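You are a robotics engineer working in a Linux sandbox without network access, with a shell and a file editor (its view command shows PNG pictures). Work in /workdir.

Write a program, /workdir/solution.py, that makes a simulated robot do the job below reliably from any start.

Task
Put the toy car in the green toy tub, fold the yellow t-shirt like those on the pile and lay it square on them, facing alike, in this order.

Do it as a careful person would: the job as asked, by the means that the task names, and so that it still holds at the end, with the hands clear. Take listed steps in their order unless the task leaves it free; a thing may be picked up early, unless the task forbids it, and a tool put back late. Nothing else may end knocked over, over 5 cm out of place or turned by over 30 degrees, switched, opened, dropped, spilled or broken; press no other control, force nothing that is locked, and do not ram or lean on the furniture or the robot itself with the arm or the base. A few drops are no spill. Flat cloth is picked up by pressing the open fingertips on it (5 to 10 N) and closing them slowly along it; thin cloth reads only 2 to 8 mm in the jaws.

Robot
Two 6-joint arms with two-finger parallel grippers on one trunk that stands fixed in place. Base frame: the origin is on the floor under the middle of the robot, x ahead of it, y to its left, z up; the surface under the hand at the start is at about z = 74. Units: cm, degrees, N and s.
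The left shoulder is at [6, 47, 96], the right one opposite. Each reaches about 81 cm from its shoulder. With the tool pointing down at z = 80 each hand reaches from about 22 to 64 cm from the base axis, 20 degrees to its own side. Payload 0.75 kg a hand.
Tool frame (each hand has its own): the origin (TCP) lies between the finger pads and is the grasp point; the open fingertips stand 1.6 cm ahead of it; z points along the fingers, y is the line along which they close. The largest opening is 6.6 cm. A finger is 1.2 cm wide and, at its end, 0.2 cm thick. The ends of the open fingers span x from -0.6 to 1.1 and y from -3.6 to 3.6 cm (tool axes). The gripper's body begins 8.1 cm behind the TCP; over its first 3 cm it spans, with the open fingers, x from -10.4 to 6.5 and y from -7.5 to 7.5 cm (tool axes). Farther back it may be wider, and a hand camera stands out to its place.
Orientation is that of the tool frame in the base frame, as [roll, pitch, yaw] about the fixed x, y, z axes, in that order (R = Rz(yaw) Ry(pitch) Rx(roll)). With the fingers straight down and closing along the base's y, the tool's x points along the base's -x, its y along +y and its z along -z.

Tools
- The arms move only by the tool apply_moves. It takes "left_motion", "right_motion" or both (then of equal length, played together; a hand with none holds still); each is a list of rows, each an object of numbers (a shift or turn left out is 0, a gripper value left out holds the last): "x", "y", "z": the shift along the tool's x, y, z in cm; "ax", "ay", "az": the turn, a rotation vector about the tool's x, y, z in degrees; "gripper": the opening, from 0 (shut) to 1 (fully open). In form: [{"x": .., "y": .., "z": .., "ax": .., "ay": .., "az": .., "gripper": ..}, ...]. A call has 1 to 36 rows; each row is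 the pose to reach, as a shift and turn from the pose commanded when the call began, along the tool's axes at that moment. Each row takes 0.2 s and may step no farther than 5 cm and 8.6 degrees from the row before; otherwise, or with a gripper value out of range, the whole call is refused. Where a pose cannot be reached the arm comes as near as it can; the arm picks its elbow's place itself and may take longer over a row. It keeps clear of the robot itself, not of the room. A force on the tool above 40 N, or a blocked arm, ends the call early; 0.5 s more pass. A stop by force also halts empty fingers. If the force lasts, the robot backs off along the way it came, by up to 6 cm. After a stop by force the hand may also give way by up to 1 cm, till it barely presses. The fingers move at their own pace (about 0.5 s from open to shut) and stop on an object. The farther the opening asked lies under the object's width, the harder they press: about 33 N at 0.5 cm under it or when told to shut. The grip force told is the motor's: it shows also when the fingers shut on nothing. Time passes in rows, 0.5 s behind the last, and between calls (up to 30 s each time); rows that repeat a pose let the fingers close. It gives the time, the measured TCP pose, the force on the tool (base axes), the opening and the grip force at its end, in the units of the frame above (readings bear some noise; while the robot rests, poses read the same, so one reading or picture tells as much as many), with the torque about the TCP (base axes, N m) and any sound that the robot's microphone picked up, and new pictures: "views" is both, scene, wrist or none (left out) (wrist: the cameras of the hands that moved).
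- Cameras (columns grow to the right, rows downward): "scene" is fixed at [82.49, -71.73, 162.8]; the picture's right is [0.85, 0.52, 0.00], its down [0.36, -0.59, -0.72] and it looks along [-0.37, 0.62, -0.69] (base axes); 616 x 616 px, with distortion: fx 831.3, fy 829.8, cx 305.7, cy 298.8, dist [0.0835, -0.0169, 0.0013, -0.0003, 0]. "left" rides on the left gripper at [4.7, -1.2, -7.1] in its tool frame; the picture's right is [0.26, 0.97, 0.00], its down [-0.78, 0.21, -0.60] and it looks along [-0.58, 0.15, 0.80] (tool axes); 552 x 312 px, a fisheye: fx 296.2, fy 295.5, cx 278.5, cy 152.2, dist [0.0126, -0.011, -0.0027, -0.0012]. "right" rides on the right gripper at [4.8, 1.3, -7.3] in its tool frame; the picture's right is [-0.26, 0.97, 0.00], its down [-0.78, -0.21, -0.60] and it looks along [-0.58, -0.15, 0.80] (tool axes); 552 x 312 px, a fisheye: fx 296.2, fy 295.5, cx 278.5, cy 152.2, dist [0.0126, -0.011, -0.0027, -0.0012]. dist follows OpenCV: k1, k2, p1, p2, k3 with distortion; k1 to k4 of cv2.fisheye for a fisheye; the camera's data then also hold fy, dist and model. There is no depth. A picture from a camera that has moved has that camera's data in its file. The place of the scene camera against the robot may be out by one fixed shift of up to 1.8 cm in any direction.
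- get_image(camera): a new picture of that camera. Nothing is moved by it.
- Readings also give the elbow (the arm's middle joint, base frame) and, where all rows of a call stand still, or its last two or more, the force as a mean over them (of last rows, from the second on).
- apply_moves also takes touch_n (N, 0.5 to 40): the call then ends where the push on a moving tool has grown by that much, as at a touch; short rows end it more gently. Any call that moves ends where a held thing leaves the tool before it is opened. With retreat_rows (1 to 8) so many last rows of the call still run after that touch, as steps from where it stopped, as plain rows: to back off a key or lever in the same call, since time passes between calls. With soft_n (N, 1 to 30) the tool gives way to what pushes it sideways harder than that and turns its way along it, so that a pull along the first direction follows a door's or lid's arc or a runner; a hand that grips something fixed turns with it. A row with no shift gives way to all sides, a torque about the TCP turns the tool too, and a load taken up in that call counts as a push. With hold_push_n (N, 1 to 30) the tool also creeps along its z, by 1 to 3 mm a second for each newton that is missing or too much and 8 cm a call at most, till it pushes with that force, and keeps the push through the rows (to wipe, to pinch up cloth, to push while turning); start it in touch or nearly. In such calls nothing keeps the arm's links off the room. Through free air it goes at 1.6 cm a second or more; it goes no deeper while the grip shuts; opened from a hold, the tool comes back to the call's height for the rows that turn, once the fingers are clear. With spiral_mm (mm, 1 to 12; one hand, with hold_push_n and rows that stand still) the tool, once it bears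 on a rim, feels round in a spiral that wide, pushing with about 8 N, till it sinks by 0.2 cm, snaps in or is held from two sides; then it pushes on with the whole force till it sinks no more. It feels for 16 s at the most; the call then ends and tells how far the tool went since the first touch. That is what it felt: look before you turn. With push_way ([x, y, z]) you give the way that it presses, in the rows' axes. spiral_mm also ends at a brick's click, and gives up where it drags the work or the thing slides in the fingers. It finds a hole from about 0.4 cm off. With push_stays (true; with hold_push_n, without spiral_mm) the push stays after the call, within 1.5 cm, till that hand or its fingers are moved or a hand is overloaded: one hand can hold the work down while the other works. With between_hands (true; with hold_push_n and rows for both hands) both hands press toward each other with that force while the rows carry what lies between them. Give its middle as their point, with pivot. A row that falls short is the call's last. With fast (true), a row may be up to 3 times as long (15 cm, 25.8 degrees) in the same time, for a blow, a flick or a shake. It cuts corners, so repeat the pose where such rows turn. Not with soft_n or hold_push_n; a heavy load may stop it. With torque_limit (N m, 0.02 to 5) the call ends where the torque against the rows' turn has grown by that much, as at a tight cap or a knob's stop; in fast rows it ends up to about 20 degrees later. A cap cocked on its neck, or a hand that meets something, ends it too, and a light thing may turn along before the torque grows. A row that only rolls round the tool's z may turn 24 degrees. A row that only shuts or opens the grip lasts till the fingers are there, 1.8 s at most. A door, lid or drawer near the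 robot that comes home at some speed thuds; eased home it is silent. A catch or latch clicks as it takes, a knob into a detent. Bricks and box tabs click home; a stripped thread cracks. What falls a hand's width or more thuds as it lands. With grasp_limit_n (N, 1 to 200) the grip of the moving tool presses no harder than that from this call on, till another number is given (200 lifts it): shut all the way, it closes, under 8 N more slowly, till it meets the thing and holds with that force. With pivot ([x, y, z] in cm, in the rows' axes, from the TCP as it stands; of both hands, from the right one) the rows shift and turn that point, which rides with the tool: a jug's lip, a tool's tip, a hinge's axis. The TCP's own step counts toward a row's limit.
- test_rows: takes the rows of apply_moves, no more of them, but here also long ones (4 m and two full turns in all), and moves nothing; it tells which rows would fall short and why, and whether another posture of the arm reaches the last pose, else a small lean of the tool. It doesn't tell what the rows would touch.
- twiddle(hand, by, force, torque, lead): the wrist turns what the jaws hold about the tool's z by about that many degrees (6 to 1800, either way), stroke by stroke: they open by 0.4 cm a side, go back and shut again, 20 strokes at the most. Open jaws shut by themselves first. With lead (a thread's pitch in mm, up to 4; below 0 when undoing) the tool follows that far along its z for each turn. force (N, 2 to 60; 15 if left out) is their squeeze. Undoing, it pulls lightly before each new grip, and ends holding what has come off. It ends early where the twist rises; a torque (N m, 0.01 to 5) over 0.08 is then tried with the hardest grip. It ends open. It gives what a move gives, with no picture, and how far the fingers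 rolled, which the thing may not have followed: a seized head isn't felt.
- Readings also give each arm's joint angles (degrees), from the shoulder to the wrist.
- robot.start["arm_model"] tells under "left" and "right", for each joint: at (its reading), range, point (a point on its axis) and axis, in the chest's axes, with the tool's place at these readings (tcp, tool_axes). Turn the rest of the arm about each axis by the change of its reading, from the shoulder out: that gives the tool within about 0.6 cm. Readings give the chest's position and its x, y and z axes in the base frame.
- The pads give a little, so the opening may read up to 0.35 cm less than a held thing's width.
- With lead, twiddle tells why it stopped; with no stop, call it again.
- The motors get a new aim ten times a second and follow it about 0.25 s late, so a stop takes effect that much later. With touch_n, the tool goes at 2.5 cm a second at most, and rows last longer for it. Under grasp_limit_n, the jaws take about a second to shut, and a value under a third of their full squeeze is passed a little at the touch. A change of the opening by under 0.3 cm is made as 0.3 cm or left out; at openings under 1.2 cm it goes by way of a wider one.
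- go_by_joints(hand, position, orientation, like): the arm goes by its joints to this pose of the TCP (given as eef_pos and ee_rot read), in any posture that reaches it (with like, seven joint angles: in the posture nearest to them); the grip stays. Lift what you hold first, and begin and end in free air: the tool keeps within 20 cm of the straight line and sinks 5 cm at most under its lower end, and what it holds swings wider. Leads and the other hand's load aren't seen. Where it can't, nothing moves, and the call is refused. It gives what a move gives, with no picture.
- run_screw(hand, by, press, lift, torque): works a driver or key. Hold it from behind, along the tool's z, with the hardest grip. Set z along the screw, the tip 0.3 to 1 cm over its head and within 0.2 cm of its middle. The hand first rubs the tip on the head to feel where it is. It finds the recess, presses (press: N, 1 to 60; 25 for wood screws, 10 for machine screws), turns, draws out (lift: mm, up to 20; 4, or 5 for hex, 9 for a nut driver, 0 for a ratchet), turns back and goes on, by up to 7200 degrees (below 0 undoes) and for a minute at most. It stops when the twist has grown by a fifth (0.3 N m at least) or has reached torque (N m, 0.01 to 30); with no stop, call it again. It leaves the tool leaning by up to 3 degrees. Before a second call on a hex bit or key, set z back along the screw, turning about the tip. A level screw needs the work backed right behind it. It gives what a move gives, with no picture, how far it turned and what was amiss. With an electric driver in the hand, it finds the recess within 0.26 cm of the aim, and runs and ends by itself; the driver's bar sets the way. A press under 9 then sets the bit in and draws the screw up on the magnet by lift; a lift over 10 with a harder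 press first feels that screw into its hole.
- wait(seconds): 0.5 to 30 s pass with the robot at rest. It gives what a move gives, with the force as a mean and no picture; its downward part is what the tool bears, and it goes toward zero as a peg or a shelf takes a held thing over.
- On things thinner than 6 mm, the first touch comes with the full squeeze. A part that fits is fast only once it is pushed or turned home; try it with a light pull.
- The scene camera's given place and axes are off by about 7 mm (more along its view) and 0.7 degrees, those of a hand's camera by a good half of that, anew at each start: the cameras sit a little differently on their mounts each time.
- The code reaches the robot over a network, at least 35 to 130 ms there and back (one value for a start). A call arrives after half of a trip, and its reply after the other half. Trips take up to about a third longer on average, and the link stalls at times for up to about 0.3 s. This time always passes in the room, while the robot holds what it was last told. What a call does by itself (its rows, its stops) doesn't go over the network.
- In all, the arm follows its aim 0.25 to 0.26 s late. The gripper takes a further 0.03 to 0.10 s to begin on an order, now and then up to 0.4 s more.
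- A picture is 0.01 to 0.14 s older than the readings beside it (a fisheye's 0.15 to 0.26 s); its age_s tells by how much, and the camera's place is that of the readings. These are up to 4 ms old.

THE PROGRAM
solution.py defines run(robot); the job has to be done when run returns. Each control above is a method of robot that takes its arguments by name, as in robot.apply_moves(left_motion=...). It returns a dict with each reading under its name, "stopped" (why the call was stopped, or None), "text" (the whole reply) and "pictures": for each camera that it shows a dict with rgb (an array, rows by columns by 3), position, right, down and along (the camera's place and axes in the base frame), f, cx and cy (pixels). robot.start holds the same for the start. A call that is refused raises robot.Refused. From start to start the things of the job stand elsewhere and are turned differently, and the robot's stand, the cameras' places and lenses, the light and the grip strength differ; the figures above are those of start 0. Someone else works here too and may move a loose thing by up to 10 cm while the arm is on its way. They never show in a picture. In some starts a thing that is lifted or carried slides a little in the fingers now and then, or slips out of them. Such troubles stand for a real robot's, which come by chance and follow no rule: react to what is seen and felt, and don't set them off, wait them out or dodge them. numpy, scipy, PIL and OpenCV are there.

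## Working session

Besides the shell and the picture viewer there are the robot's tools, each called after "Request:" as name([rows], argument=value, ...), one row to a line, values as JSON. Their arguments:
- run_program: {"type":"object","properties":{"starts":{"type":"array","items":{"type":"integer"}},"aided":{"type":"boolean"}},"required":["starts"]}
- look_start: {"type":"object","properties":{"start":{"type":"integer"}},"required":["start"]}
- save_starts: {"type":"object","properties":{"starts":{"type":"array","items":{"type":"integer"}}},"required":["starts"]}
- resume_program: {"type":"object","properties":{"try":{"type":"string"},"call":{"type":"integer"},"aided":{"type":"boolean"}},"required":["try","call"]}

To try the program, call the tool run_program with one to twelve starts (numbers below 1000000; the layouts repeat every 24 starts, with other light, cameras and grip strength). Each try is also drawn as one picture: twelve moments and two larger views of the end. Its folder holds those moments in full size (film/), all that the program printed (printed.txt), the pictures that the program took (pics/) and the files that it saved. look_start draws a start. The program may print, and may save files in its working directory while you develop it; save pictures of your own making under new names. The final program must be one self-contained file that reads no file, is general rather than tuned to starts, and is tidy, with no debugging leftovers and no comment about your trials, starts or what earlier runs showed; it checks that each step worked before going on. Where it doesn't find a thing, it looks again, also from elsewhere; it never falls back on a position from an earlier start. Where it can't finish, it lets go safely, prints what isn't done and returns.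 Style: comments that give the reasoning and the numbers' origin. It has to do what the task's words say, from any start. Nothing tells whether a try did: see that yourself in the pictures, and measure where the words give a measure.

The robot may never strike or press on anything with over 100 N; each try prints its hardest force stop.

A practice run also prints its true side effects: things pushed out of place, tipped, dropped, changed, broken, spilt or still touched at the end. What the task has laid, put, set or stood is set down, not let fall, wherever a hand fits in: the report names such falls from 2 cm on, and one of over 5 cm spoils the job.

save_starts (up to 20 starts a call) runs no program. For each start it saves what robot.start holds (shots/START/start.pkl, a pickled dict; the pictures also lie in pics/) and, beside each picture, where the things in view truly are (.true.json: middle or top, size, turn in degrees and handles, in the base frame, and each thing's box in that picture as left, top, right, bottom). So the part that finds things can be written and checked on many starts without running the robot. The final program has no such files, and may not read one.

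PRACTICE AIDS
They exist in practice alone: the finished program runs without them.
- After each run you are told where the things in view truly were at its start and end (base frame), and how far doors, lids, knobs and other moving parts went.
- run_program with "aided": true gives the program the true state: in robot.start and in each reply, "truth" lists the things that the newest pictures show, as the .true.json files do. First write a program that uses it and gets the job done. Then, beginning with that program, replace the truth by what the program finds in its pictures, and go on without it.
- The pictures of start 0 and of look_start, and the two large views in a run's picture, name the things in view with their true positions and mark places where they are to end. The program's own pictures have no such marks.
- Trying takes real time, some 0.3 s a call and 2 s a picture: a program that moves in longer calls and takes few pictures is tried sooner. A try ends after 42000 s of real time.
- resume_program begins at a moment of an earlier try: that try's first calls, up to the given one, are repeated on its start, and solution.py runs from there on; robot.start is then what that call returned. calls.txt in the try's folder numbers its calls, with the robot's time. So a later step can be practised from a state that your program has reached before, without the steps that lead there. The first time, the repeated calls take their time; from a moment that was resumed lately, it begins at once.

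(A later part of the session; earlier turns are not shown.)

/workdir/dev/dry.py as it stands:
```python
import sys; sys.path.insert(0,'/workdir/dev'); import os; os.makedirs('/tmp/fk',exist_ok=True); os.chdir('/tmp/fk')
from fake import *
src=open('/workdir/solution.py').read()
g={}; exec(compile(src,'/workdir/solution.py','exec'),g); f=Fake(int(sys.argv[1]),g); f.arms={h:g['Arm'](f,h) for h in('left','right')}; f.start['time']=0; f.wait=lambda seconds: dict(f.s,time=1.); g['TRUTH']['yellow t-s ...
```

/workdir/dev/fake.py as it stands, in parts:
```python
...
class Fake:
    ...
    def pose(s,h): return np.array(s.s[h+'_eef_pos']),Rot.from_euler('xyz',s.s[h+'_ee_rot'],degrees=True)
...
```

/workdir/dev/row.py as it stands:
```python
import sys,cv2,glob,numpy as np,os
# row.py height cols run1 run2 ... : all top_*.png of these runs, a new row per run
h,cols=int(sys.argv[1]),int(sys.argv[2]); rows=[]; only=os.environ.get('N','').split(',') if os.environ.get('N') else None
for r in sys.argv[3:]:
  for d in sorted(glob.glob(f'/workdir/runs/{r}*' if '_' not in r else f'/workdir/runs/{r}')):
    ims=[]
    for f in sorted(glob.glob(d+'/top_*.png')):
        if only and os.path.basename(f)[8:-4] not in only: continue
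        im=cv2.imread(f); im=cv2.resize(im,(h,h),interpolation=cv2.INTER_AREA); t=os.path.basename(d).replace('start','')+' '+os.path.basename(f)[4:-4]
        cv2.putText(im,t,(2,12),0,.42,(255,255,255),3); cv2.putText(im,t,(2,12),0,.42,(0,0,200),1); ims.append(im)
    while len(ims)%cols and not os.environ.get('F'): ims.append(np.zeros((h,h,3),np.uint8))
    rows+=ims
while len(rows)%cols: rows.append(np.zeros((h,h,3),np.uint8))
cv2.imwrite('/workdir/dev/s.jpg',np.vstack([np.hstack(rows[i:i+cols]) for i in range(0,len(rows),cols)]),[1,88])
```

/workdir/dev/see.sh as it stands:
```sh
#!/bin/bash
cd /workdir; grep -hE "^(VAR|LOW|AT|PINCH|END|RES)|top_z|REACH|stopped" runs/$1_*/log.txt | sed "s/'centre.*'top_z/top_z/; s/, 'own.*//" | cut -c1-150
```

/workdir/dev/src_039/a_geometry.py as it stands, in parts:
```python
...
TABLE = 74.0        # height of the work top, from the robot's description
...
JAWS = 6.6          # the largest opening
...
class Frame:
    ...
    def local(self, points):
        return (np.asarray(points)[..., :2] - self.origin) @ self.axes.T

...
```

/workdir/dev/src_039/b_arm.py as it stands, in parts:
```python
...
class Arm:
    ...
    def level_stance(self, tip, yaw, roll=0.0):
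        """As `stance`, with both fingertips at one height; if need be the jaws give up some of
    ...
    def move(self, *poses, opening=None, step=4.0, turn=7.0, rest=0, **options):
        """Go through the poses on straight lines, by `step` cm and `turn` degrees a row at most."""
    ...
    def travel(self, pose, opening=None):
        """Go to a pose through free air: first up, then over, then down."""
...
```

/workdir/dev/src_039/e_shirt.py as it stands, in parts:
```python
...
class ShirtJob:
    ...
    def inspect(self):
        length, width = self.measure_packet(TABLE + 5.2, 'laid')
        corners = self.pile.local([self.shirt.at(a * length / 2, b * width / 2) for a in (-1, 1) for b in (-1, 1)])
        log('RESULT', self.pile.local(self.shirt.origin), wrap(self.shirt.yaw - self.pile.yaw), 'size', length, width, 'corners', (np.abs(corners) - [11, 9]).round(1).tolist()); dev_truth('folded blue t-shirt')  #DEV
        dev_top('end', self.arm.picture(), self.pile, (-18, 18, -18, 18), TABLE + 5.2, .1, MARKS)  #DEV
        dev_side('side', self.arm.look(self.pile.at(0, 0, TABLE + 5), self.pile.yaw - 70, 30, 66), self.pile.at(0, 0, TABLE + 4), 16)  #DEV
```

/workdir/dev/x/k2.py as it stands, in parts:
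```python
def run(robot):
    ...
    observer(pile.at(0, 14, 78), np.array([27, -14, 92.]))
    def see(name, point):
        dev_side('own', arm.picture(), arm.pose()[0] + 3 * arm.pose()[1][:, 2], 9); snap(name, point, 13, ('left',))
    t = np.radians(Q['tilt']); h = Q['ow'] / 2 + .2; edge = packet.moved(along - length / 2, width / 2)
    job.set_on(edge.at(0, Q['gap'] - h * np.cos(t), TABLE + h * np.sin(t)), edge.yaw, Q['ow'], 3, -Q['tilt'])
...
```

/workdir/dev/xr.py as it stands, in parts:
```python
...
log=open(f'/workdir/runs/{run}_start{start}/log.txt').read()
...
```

View /workdir/dev/s.jpg

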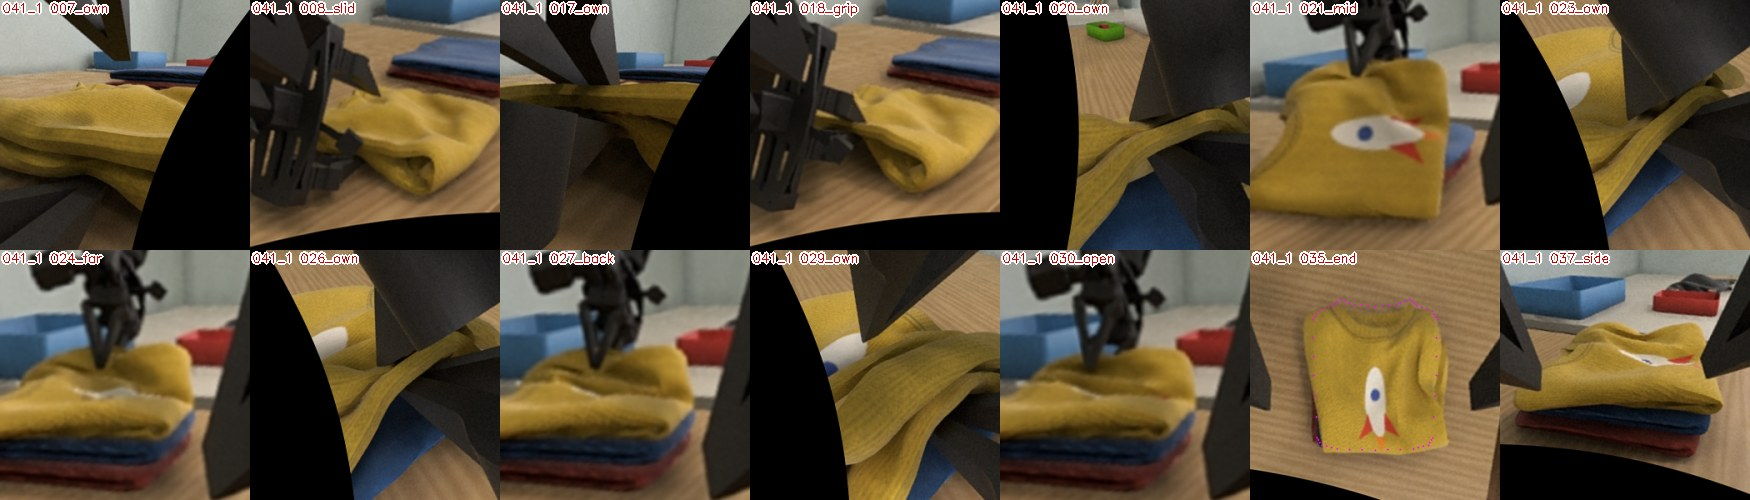

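```bash
cd /workdir && python3 - <<'E'
s=open('dev/x/k2.py').read()
s=s.replace("    def see(name, point):\n","    def see(name, point):\n        if name not in Q.get('see', 'slid grip mid'): return\n")
s+='''    for a, b0, b1, z in Q.get('stroke', ()):
        at = lambda b, z: arm.level_stance(pile.at(a, b, TABLE + z), pile.yaw + 90)
        arm.travel(at(b0, 10), opening=JAWS); arm.move(at(b0, z), step=1.5, rest=1); log('LOW stroke', arm.pose()[0][2] - TABLE, arm.reply['right_force'])
        arm.move(at(b1, z), step=.8); log('LOW stroke', pile.local(arm.pose()[0]), arm.pose()[0][2] - TABLE, arm.reply['right_force']); arm.move(at(b1, 11), step=1.5)
        job.shirt = pile; job.inspect()
'''
open('dev/x/k2.py','w').write(s)
E
python3 dev/xr.py 039 1 118 k2 "dict(tilt=55,still=.6,under=1.5,lift=.25,far=-8,stroke=[(1.5,-4,-8.5,5.6)])"
```

```text
dry 61
[51.21, -60.03, 9.03] [46.81, -35.51, 8.53] [22.82, 17.87]
```

Request:
resume_program(try="039_start1", call=118, aided=true)

```text
start 1: the program ran to its end; ended at 299 s after 41 calls; force stops 0; side effects: none; picture: runs/042_start1/film.png
truly, at the start (base frame, cm): toy car middle [44.7, 14.8, 76.2], turned -85.0 degrees; toy tub top [65.0, 18.6, 74.4], turned -72.0 degrees; yellow t-shirt middle [57.1, -18.2, 74.2], its own corners (two of the hem, then the upper outer ends) [[36.2, -37.6, 74.2], [32.1, -4.5, 74.2], [65.4, 8.2, 74.3], [71.6, -41.9, 74.3]], the middle of its top edge [77.2, -15.8, 74.2], 100% lying open; green toy tub middle [65.0, 18.6, 76.2], turned -72.0 degrees
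truly, at the end (base frame, cm): toy car middle [64.4, 18.1, 76.6], turned -70.0 degrees; toy tub top [64.6, 18.7, 74.4], turned -71.0 degrees; yellow t-shirt middle [51.1, -60.2, 79.6], its own corners (two of the hem, then the upper outer ends) [[60.2, -55.0, 78.5], [59.7, -62.1, 78.6], [54.7, -56.2, 79.2], [57.5, -58.4, 79.6]], the middle of its top edge [62.1, -59.3, 78.3], 27% lying open; folded blue t-shirt middle [52.0, -59.9, 77.1], turned -82.0 degrees; folded red t-shirt middle [53.2, -58.8, 75.0], turned -84.0 degrees; green toy tub middle [64.6, 18.7, 76.2], turned -71.0 degrees
```

```bash
cd /workdir && dev/see.sh 042; N=own,slid,grip,mid,far,back,open,end,side python3 dev/row.py 300 5 042
```

```text
RESUME 231.9 233.0
VARIANT {'tilt': 55, 'still': 0.6, 'under': 1.5, 'lift': 0.25, 'far': -8, 'stroke': [(1.5, -4, -8.5, 5.6)]}
LOW [0.07 1.19] 0.03
LOW [-0.22 -0.71] 0.0
PINCH 0.62 20.7
AT [ 0.07 -2.46]
END off [ 0.1  -5.52] 7.48 0.59
  TRUTH yellow t-shirt {top_z': 82.6
RESULT [-0.24  0.79] 0.0 size 21.27 20.01 corners [[-0.1, 0.2], [-0.1, 1.8], [-0.6, 0.2], [-0.6, 1.8]]
LOW stroke 5.88 [2.3, -0.5, 3.5]
LOW stroke [ 1.73 -7.51] 5.48 [-11.0, 5.8, 1.5]
  TRUTH yellow t-shirt {top_z': 82.0
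RESULT [ 0.18 -0.52] 1.0 size 21.64 19.27 corners [[-0.5, 1.3], [-0.2, -0.1], [0.2, 1.0], [-0.2, 0.3]]
```

View /workdir/dev/s.jpg

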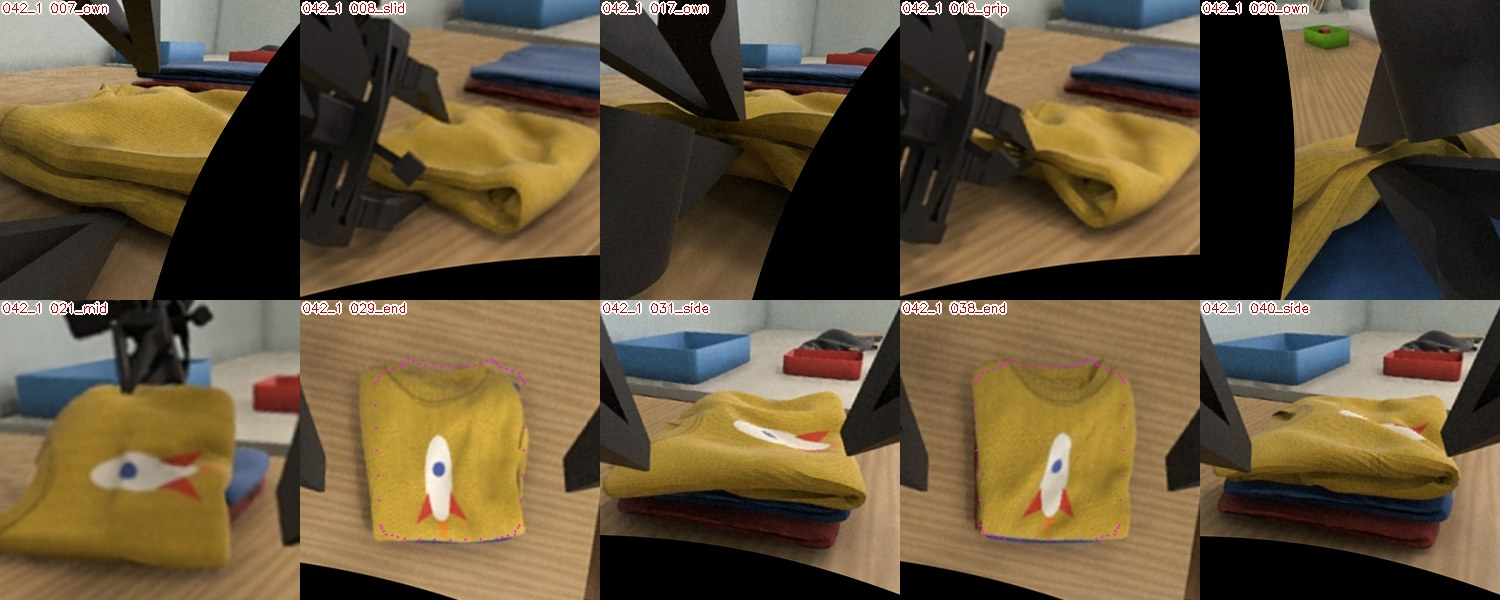

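```bash
cd /workdir && wc -l dev/src/*.py
```

```text
  130 dev/src/a_geometry.py
  252 dev/src/b_arm.py
  186 dev/src/c_vision.py
  152 dev/src/d_car.py
  351 dev/src/e_shirt.py
   35 dev/src/f_run.py
   45 dev/src/z_dev.py
 1151 total
```

```bash
cd /workdir && cat dev/src/e_shirt.py
```

```text
# ---------------------------------------------------------------- the shirt

CLOTH = TABLE + 0.25        # top of the flat shirt
PLY = 0.08                  # what one ply adds to the opening of the shut jaws
# The flat shirt's outline as measured on it: `a` from the middle of the hem, `b` across.
SHIRT = mirrored([(0, 0), (0, 16.62), (26.4, 16.6), (24.9, 20.5), (34.3, 26.4), (39.85, 16.7),
                  (44.3, 6.3), (45.1, 5.45), (43.8, 2.9), (43.55, 0)])
SLEEVES = {-1: SHIRT[2:6], 1: SHIRT[14:18]}     # by side: -1 is right, 1 is left
COLLAR = SHIRT[6:14]
# The outline of a shirt of the pile, about its middle, with the collar at the far end.
FOLDED = mirrored([(-10.85, 0), (-10.65, 5.5), (-10.1, 7.7), (-9, 8.3), (0, 8.8), (8, 8.95), (9.15, 8.2),
                   (10, 6), (10.85, 5), (10.15, 3), (9.85, 0)])
STATIONS = np.arange(2.0, 41.0, 4.0)            # where along the shirt its side edges are measured


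def side_profile(edge, frame, side, stations):
    """How far out the cloth reaches on that side at each station; nan where it isn't seen."""
    points, normals = frame.local(edge[0]), edge[1] @ frame.axes.T
    points = points[(side * normals[:, 1] > 0.4) & (np.abs(points[:, 1]) < 32)]
    groups = [side * points[np.abs(points[:, 0] - a) < 2, 1] for a in stations]
    return np.array([np.percentile(group, 75) if len(group) > 3 else np.nan for group in groups])


def end_of(edge, frame, way, across=(0, 7)):
    """Where the cloth ends toward `way` (1 far, -1 near) in a band of |b|; nan if it isn't seen."""
    points, normals = frame.local(edge[0]), edge[1] @ frame.axes.T
    band = (np.abs(points[:, 1]) >= across[0]) & (np.abs(points[:, 1]) <= across[1])
    ends = points[(way * normals[:, 0] > 0.5) & band & (np.abs(points[:, 0] - 22) < 45), 0]
    return float(np.median(ends)) if len(ends) > 5 else np.nan


def centred(edge, frame, stations):
    """The frame moved onto the line midway between the two side edges."""
    for _ in range(2):
        middle = (side_profile(edge, frame, 1, stations) - side_profile(edge, frame, -1, stations)) / 2
        seen = np.isfinite(middle)
        if seen.sum() >= 3:
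            slope, offset = theilslopes(middle[seen], stations[seen])[:2]
            frame = frame.moved(0, offset, np.degrees(np.arctan(slope)))
    return frame


def enclosing(points, yaw):
    """The smallest rectangle about the points that lies within 40 degrees of `yaw`: the frame
    at its middle, its length and its width."""
    def box(frame):
        low, high = np.percentile(frame.local(points), [0.5, 99.5], axis=0)     # without strays
        return frame.moved(*(low + high) / 2), *(high - low)

    return min((box(Frame([0, 0], yaw + turn)) for turn in np.arange(-40, 40, 0.5)), key=lambda b: b[1] * b[2])


class ShirtJob:
    """Folds the shirt and lays it on the pile."""

    PINCH = 4.5     # opening for a pinch: narrower ones often take only the upper of the two plies
    MARGIN = 0.8    # the outer fingertip stands this far inside the edge; both have to be on cloth
    REACH = 69.0    # how far from the shoulder the leaning hand can pinch on the table

    def __init__(self, arm, scene, shirt):
        self.arm, self.scene, self.shirt = arm, scene, shirt
        self.outline = SHIRT        # the part of the outline that still lies as it is known
        self.pile = self.right_fold = None

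    def run(self):
        self.find_pile()
        self.fold_side(-1)
        self.draw_near()
        self.fold_side(1)
        self.fold_hem()
        self.find_pile()
        self.page_turn()
        self.inspect()

    # -- looking

    def find_pile(self):
        """The pile's frame: at its middle, `a` toward the collar."""
        views = [self.scene.picture(), self.arm.picture()]
        frame, view = PILE.locate(self.arm, views + SURVEY_VIEWS, 44)
        edge = seen_edge([view], "blue", PILE.height)
        # The collar's end is hollow: its tips stand 0.8 beyond the back of the neck.
        hollow = [end_of(edge, frame, way, (3.5, 6)) - end_of(edge, frame, way, (0, 2.5)) for way in (1, -1)]
        self.pile, share = register(FOLDED, edge, frame.moved(0, 0, 0 if sum(hollow) > 0 else 180), 3.0)
        log('PILE', self.pile.origin, self.pile.yaw, share, np.array(hollow)); dev_truth('folded blue t-shirt')  #DEV
        dev_top('pile', view, self.pile, (-17, 17, -17, 17), PILE.height, .1, MARKS)  #DEV

    def look_at(self, a, b, distance=50.0):
        return self.arm.look(self.shirt.at(a, b), self.shirt.yaw, distance, 12)

    def track(self, *views):
        """Follow the shirt's sliding. Returns its seen edge."""
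        edge = seen_edge(views, "yellow", CLOTH + 0.1)
        fit = register(self.outline, edge, self.shirt)
        if fit[1] < 0.4:            # someone may have moved it, by up to 10 cm
            fit = max([fit] + [register(self.outline, edge, self.shirt.moved(*7 * heading(way)[:2]))
                               for way in range(0, 360, 45)], key=lambda fit: fit[1])
        self.shirt = fit[0]
        log('TRACK', self.shirt.origin, self.shirt.yaw, fit[1]); dev_truth('yellow t-shirt', self.shirt)  #DEV
        return edge

    # -- handling cloth

    def set_on(self, point, yaw, opening, force, roll=0.0):
        """Press the open fingertips on the cloth, the jaws closing across the azimuth `yaw`."""
        arm = self.arm
        tip, axes = arm.level_stance(point + 0.4 * UP, yaw, roll)
        arm.travel(arm.raised((tip, axes), tip[2] + 4), opening=opening)
        arm.move((tip + 0.3 * UP, axes), step=2, rest=1)
        aim = tip + 0.3 * UP + arm.shortfall(tip) * [1, 1, 0]
        # The push builds up with a time constant of about a second, and not while the jaws shut.
        arm.move((aim, axes), rest=9, **arm.pushing(force))

    def holds(self):
        """Empty jaws read 0, and each ply of cloth in them 0.08."""
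        return self.arm.opening() > PLY

    def pinch(self, point, yaw, opening, force=6, roll=0.0):
        """Pinch up a ridge of both plies. Returns where the fingertips stood, or None."""
        arm = self.arm
        self.set_on(point, yaw, opening, force, roll)
        if not arm.stay(6, opening=0, grasp_limit_n=30, **arm.pushing(force)):
            arm.stay(4)             # the rising ridge can be taken for a lost grip, which ends the call
        return self.lift(4)

    def scoop(self, edge, depth):
        """Slide the lower finger `depth` under the left edge that the frame `edge` lies on, and
        shut the jaws. Unlike a pinch, this shifts no layer against another. Returns as `pinch`."""
        arm, gap = self.arm, 1.2
        # Rolled by 50 degrees, the jaws' middle is 2.25 beside and 2.7 over the lower fingertip.
        self.set_on(edge.at(0, gap - 2.25, TABLE + 2.7), edge.yaw, JAWS, 3, -50)
        tip, axes = np.append(arm.goal()[0][:2], arm.pose()[0][2] + 0.1), arm.goal()[1]
        arm.move((tip, axes), step=0.4, rest=1)         # a pressed fingertip would jam as it slides
        arm.move((tip - (gap + depth) * edge.left, axes), step=0.7)
        arm.stay(3, opening=0, grasp_limit_n=30)
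        return self.lift(7)

    def lift(self, plies):
        """Lift the shut jaws a little, and let go again if they hold fewer than `plies`."""
        arm = self.arm
        tip, axes = arm.pose()[0], arm.goal()[1]
        arm.move((np.append(arm.goal()[0][:2], tip[2] + 1.5), axes), step=1)
        for _ in range(2):          # jaws that dragged on the table stop short: shut them anew
            if arm.squeeze() < 10 + 5 * (plies < 7):
                arm.stay(1, opening=0.55)
                arm.stay(2, opening=0)
        log('PINCH', arm.opening(), arm.squeeze())  #DEV
        if arm.opening() > (plies - 0.7) * PLY:
            return tip
        self.let_go(4.0)
        return None

    def lead(self, poses, step=2.0, turn=7.0):
        """Lead the held cloth through the poses. Returns whether it is still held."""
        for _ in range(3):
            if self.arm.move(*poses, step=step, turn=turn) or not self.holds():
                break
            here = self.arm.pose()[0]
            nearest = int(np.argmin([np.linalg.norm(tip - here) for tip, _ in poses]))
            poses = poses[min(nearest + 1, len(poses) - 1):]
        return self.holds()

    def let_go(self, opening=3.0):
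        """Open, and draw the fingers off along their length."""
        arm = self.arm
        arm.stay(3, opening=opening)
        tip, axes = arm.goal()
        way = [arm.tilted(tip - back * axes[:, 2] + up * UP, axes, 58.5)[1] for back, up in ((4, 0), (4, 4))]
        arm.move(*[pose for pose in way if pose], step=2)

    def slide(self, wanted, touch, turn, force=4):
        """Press the open fingertips on the point `touch` (a, b, height) of the shirt and slide
        it along the table into the frame `wanted`. The jaws close across its azimuth plus `turn`."""
        arm, frame = self.arm, self.shirt
        self.set_on(frame.at(*touch), frame.yaw + turn, JAWS, force)
        grip = frame.local(arm.pose()[0])
        slack = arm.goal()[0] - frame.at(*grip)
        shift, swing = wanted.origin - frame.origin, wrap(wanted.yaw - frame.yaw)
        frames = [Frame(frame.origin + shift * t, frame.yaw + swing * t) for t in np.linspace(0, 1, 5)[1:]]
        way = [arm.level_stance(place.at(*grip) + slack, place.yaw + turn) for place in frames]
        arm.move(*way, step=1.2, turn=3, rest=1, **arm.pushing(force))
        tip, axes = arm.goal()
        log('short', arm.shortfall(wanted.at(*grip)))  #DEV
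        arm.move((tip + arm.shortfall(wanted.at(*grip)) * [1, 1, 0], axes), step=0.6, rest=1, **arm.pushing(force))
        arm.move(arm.raised((arm.pose()[0], axes), TABLE + 7), step=1.5)
        self.shirt = wanted

    def turn_over(self, start, end, height, yaws, roll):
        """The poses of an arch from `start` to `end`, along which the hand yaws and rolls."""
        return [self.arm.stance(start + (end - start) * t + UP * height * min(1, 1.15 * np.sin(np.pi * t)),
                                yaws[0] + (yaws[1] - yaws[0]) * t, roll * min(1, 1.3 * t))
                for t in np.linspace(0, 1, 13)[2:]]

    # -- folding

    def fold_side(self, side):
        """Turn the hem's corner over, then lead the sleeve across, which takes the side along.
        Each look shows which of the two still lies out."""
        for tries in range(8):
            view = self.look_at(19, 4 if side < 0 else 0)
            edge = self.track(view)
            profile = side_profile(edge, self.shirt, side, STATIONS)
            hem, sleeve = np.nanmax([0, *profile[:2]]), np.nanmax([0, *profile[6:]])
            log('PROFILE', side, profile.round(1).tolist()); dev_top('side%d' % side, view, self.shirt)  #DEV
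            self.outline = SHIRT[6:] if side < 0 else np.vstack([self.right_fold, COLLAR])
            if hem > 12.5 or tries == 0:    # folded parts end at 9; narrower flaps than 4 cm unroll
                self.turn_corner(side, hem if 12.5 < hem < 15.5 else SHIRT[-2, 1])
            elif sleeve > 15 or self.sleeve_lies_out(side, view):
                self.turn_sleeve(side, view)
            else:
                break
        else:
            raise Unfinished("the shirt's %s side could not be folded" % ("left" if side > 0 else "right"))
        if side < 0:
            seen = np.isfinite(profile)
            self.right_fold = np.vstack([(0, 0), (0, 1 - profile[seen][0]), np.c_[STATIONS, -profile][seen]])
            self.outline = np.vstack([self.right_fold, SHIRT[6:]])

    def sleeve_lies_out(self, side, view):
        votes = Plan([view], "yellow", CLOTH, self.shirt.moved(33, side * 18), (4, 3), 0.5).votes
        return (votes > 0).sum() > (votes < 0).sum()

    def turn_corner(self, side, edge):
        """Turn the corner of the hem, which reaches out to `edge`, onto the back."""
        shirt, a = self.shirt, P['ca', side]
        start = self.pinch(shirt.at(a, side * (edge - self.MARGIN - P['cw', side] / 2)), shirt.yaw, P['cw', side])
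        if start is not None:
            end = shirt.at(a, side * (P['cb', side] + P['cw', side] - 4.5), TABLE + 2 + (P['cr', side] > 50))
            self.lead(self.turn_over(start, end, 3, (shirt.yaw, shirt.yaw), side * P['cr', side]), step=1.5)
            self.let_go()

    def turn_sleeve(self, side, overview):
        edge = self.track(overview, self.look_at(32, side * 15, 38))
        sleeve, share = register(SLEEVES[side], edge, self.shirt)
        log('SLEEVE', self.shirt.local(sleeve.at(30, side * 23)), sleeve.yaw - self.shirt.yaw, share)  #DEV
        low, high, width = *np.abs(SHIRT[3:5]), P['sw', side]
        for along in np.arange(P['sa', side], 0.35, -0.05):       # nearer the armpit if the arm is too short
            cuff = Frame(low + along * (high - low), azimuth(high - low))
            grasp, inner = cuff.at(0, -self.MARGIN - width / 2), cuff.at(0, -self.MARGIN - width)
            point = sleeve.at(grasp[0], side * grasp[1])
            if np.linalg.norm((point - self.arm.shoulder)[:2]) < self.REACH + 1:
                break
        log('ALONG', along, np.linalg.norm((point - self.arm.shoulder)[:2]))  #DEV
        start = self.pinch(point, sleeve.yaw + side * cuff.yaw, width)
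        if start is not None:
            end = self.shirt.at(inner[0] + P['da', side], side * (2 * P['bf', side] - inner[1]), TABLE + 2.2 + (P['sr', side] - 45) / 13)
            yaws = self.shirt.yaw + side * cuff.yaw * np.array([1, -1])
            self.lead(self.turn_over(start, end, P['hk', side] * np.linalg.norm(end - start) / 2, yaws, side * P['sr', side]))
            self.let_go()

    def draw_near(self):
        """Slide the shirt to the right until its left cuff is in reach, or the pile is near.
        The hand draws at the folded edge, level with the shirt's middle: pushed cloth buckles."""
        for _ in range(2):
            cuff = (self.shirt.at(32, 22) - self.arm.shoulder)[:2]
            needed = cuff[1] - np.sqrt(max(self.REACH ** 2 - cuff[0] ** 2, 0))
            corners = self.shirt.local([self.pile.at(a, b) for a, b in FOLDED])
            room = -corners[:, 1].max() - PILE.width / 2 - 3.5
            log('DRAG needed', needed, 'room', room)  #DEV
            way = min(needed, room)
            if way < 2.5:
                return
            self.slide(Frame(self.shirt.origin - [0, way], self.shirt.yaw), (21.2, -6.5, CLOTH), 90)
            self.track(self.look_at(19, 4))

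    def measure_strip(self):
        """Put the shirt's frame on the axis of the folded strip. Returns how far off its neck is."""
        view = self.look_at(17, 0)
        edge = seen_edge([view], "yellow", CLOTH + 0.2)
        strip = centred(edge, self.shirt, STATIONS)
        hem, neck = end_of(edge, strip, -1, (0, 4)), end_of(edge, strip, 1, (0, 3))
        if np.isnan(hem + neck):
            raise Unfinished("the ends of the folded strip were not seen")
        self.shirt = strip.moved(hem, 0)
        log('STRIP', self.shirt.origin, strip.yaw, 'neck', neck - hem, 'width', (side_profile(edge, self.shirt, 1, STATIONS) + side_profile(edge, self.shirt, -1, STATIONS)).round(1).tolist()); dev_top('strip', view, self.shirt); dev_truth('yellow t-shirt', self.shirt)  #DEV
        return neck - hem

    def fold_hem(self):
        """Lead the hem up to the collar."""
        arm, bite = self.arm, P['ha']
        for _ in range(5):
            neck, strip = self.measure_strip(), self.shirt
            crowded = STAND[0] + 9.3 + P['ht'] / 6 - strip.at(bite, 0)[0]     # room for the gripper's body
            if crowded > 0:
                self.slide(strip.moved(crowded + 1, 0), (30, 0, TABLE + 1), 0)
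                continue
            start = self.pinch(strip.at(bite, 0), strip.yaw + 90, JAWS, 7, -P['ht'])
            if start is not None:
                break
            bite += 1.0
        else:
            raise Unfinished("the hem could not be pinched")
        goal, yaw = neck - P['hd'] - bite, strip.yaw + 90
        end = strip.at(goal, P['hb'], TABLE + 3)
        length, height = np.linalg.norm(end - start), P['hh']
        self.lead([arm.stance(start + (end - start) * t + UP * min(height, 1.15 * height * np.sin(np.pi * t), 1.3 * t * length),
                              yaw, P['hr'] * min(1, 5 * t), 90) for t in np.linspace(0, 1, 17)[1:]], step=1.5)
        self.let_go()
        log('SLID', strip.local(TRUTH['yellow t-shirt']['neck'])[0] - neck if TRUTH else 0)  #DEV
        self.shirt = strip.moved(32, 0)

    def measure_packet(self, height, name='packet'):
        """Find the folded shirt: its frame then lies at its middle. Returns its length and width."""
        view = self.arm.look(self.shirt.at(0, 0, height), self.shirt.yaw, 44, 5)
        self.shirt, length, width = enclosing(seen_edge([view], "yellow", height)[0], self.shirt.yaw)
        log('PACKET', self.shirt.origin, self.shirt.yaw, 'size', length, width); dev_truth('yellow t-shirt', self.shirt)  #DEV
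        dev_top(name, view, self.shirt, (-18, 18, -18, 18), height, .1)  #DEV
        return length, width

    def line_up(self):
        """Slide the packet until it lies beside the pile, like the left page of an open book."""
        for tries_left in (3, 2, 1, 0):
            length, width = self.measure_packet(TABLE + 1, 'packet' if tries_left == 3 else 'lined')
            wanted, packet = self.pile.moved(length / 2 - 11.2, P['D']), self.shirt
            turn = wrap(wanted.yaw - packet.yaw)
            log('LINE', wanted.local(packet.origin), -turn)  #DEV
            if not tries_left or (np.all(np.abs(wanted.local(packet.origin)) < [0.8, 2.0]) and abs(turn) < 3):
                return length, width
            self.slide(wanted, (-4.5, 0, TABLE + 1.2), 0)

    def page_turn(self):
        """Take the packet by its left edge and turn it over onto the pile, like a page."""
        arm, pile, along = self.arm, self.pile, P['ga']
        for depth in P['gd'] + np.array([0, 1, 1.5, 2]):
            length, width = self.line_up()
            start = self.scoop(self.shirt.moved(along - length / 2, width / 2), depth)
            if start is not None:
                break
        else:
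            raise Unfinished("the folded shirt could not be taken up")
        a, b = pile.local(start)
        far = depth - width / 2 - 0.8
        marks = [(b, 4.5, -35), (b - 4, 8.5, 10), (b - 12, P['z1'], 55), (6, P['z2'], 55), (-1, P['z3'], 55), (far, P['ze'], 55), (far + P['back'], 7.5, 55)]
        way = [arm.stance(pile.at(a + (along - 11.2 - a) * min(1, k / 3), b, TABLE + z), pile.yaw, roll, 8) for k, (b, z, roll) in enumerate(marks)]
        log('ROLLS', [round(np.degrees(np.arcsin(w[1][:, 2] @ pile.left))) for w in way])  #DEV
        self.lead(way, step=1.5)
        log('END off', pile.local(arm.pose()[0]), arm.pose()[0][2] - TABLE, arm.opening())  #DEV
        # The lower finger stays where it is as the jaws open, lest it drag the lower half out.
        tip, axes = arm.goal()
        tip = tip + 1.6 * np.sign(axes[2, 1]) * axes[:, 1]
        arm.move((tip, axes), opening=4.0, step=1.2, rest=2)
        arm.move(*[arm.raised((tip - out * pile.left, axes), tip[2] + up) for out, up in ((3, 0.5), (4, 6))], step=1.5)
        self.shirt = pile

    def inspect(self):
        length, width = self.measure_packet(TABLE + 5.2, 'laid')
        corners = self.pile.local([self.shirt.at(a * length / 2, b * width / 2) for a in (-1, 1) for b in (-1, 1)])
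        log('RESULT', self.pile.local(self.shirt.origin), wrap(self.shirt.yaw - self.pile.yaw), 'size', length, width, 'corners', (np.abs(corners) - [11, 9]).round(1).tolist()); dev_truth('folded blue t-shirt')  #DEV
        dev_top('end', self.arm.picture(), self.pile, (-18, 18, -18, 18), TABLE + 5.2, .1, MARKS)  #DEV
        dev_side('side', self.arm.look(self.pile.at(0, 0, TABLE + 5), self.pile.yaw - 70, 30, 66), self.pile.at(0, 0, TABLE + 4), 16)  #DEV
```

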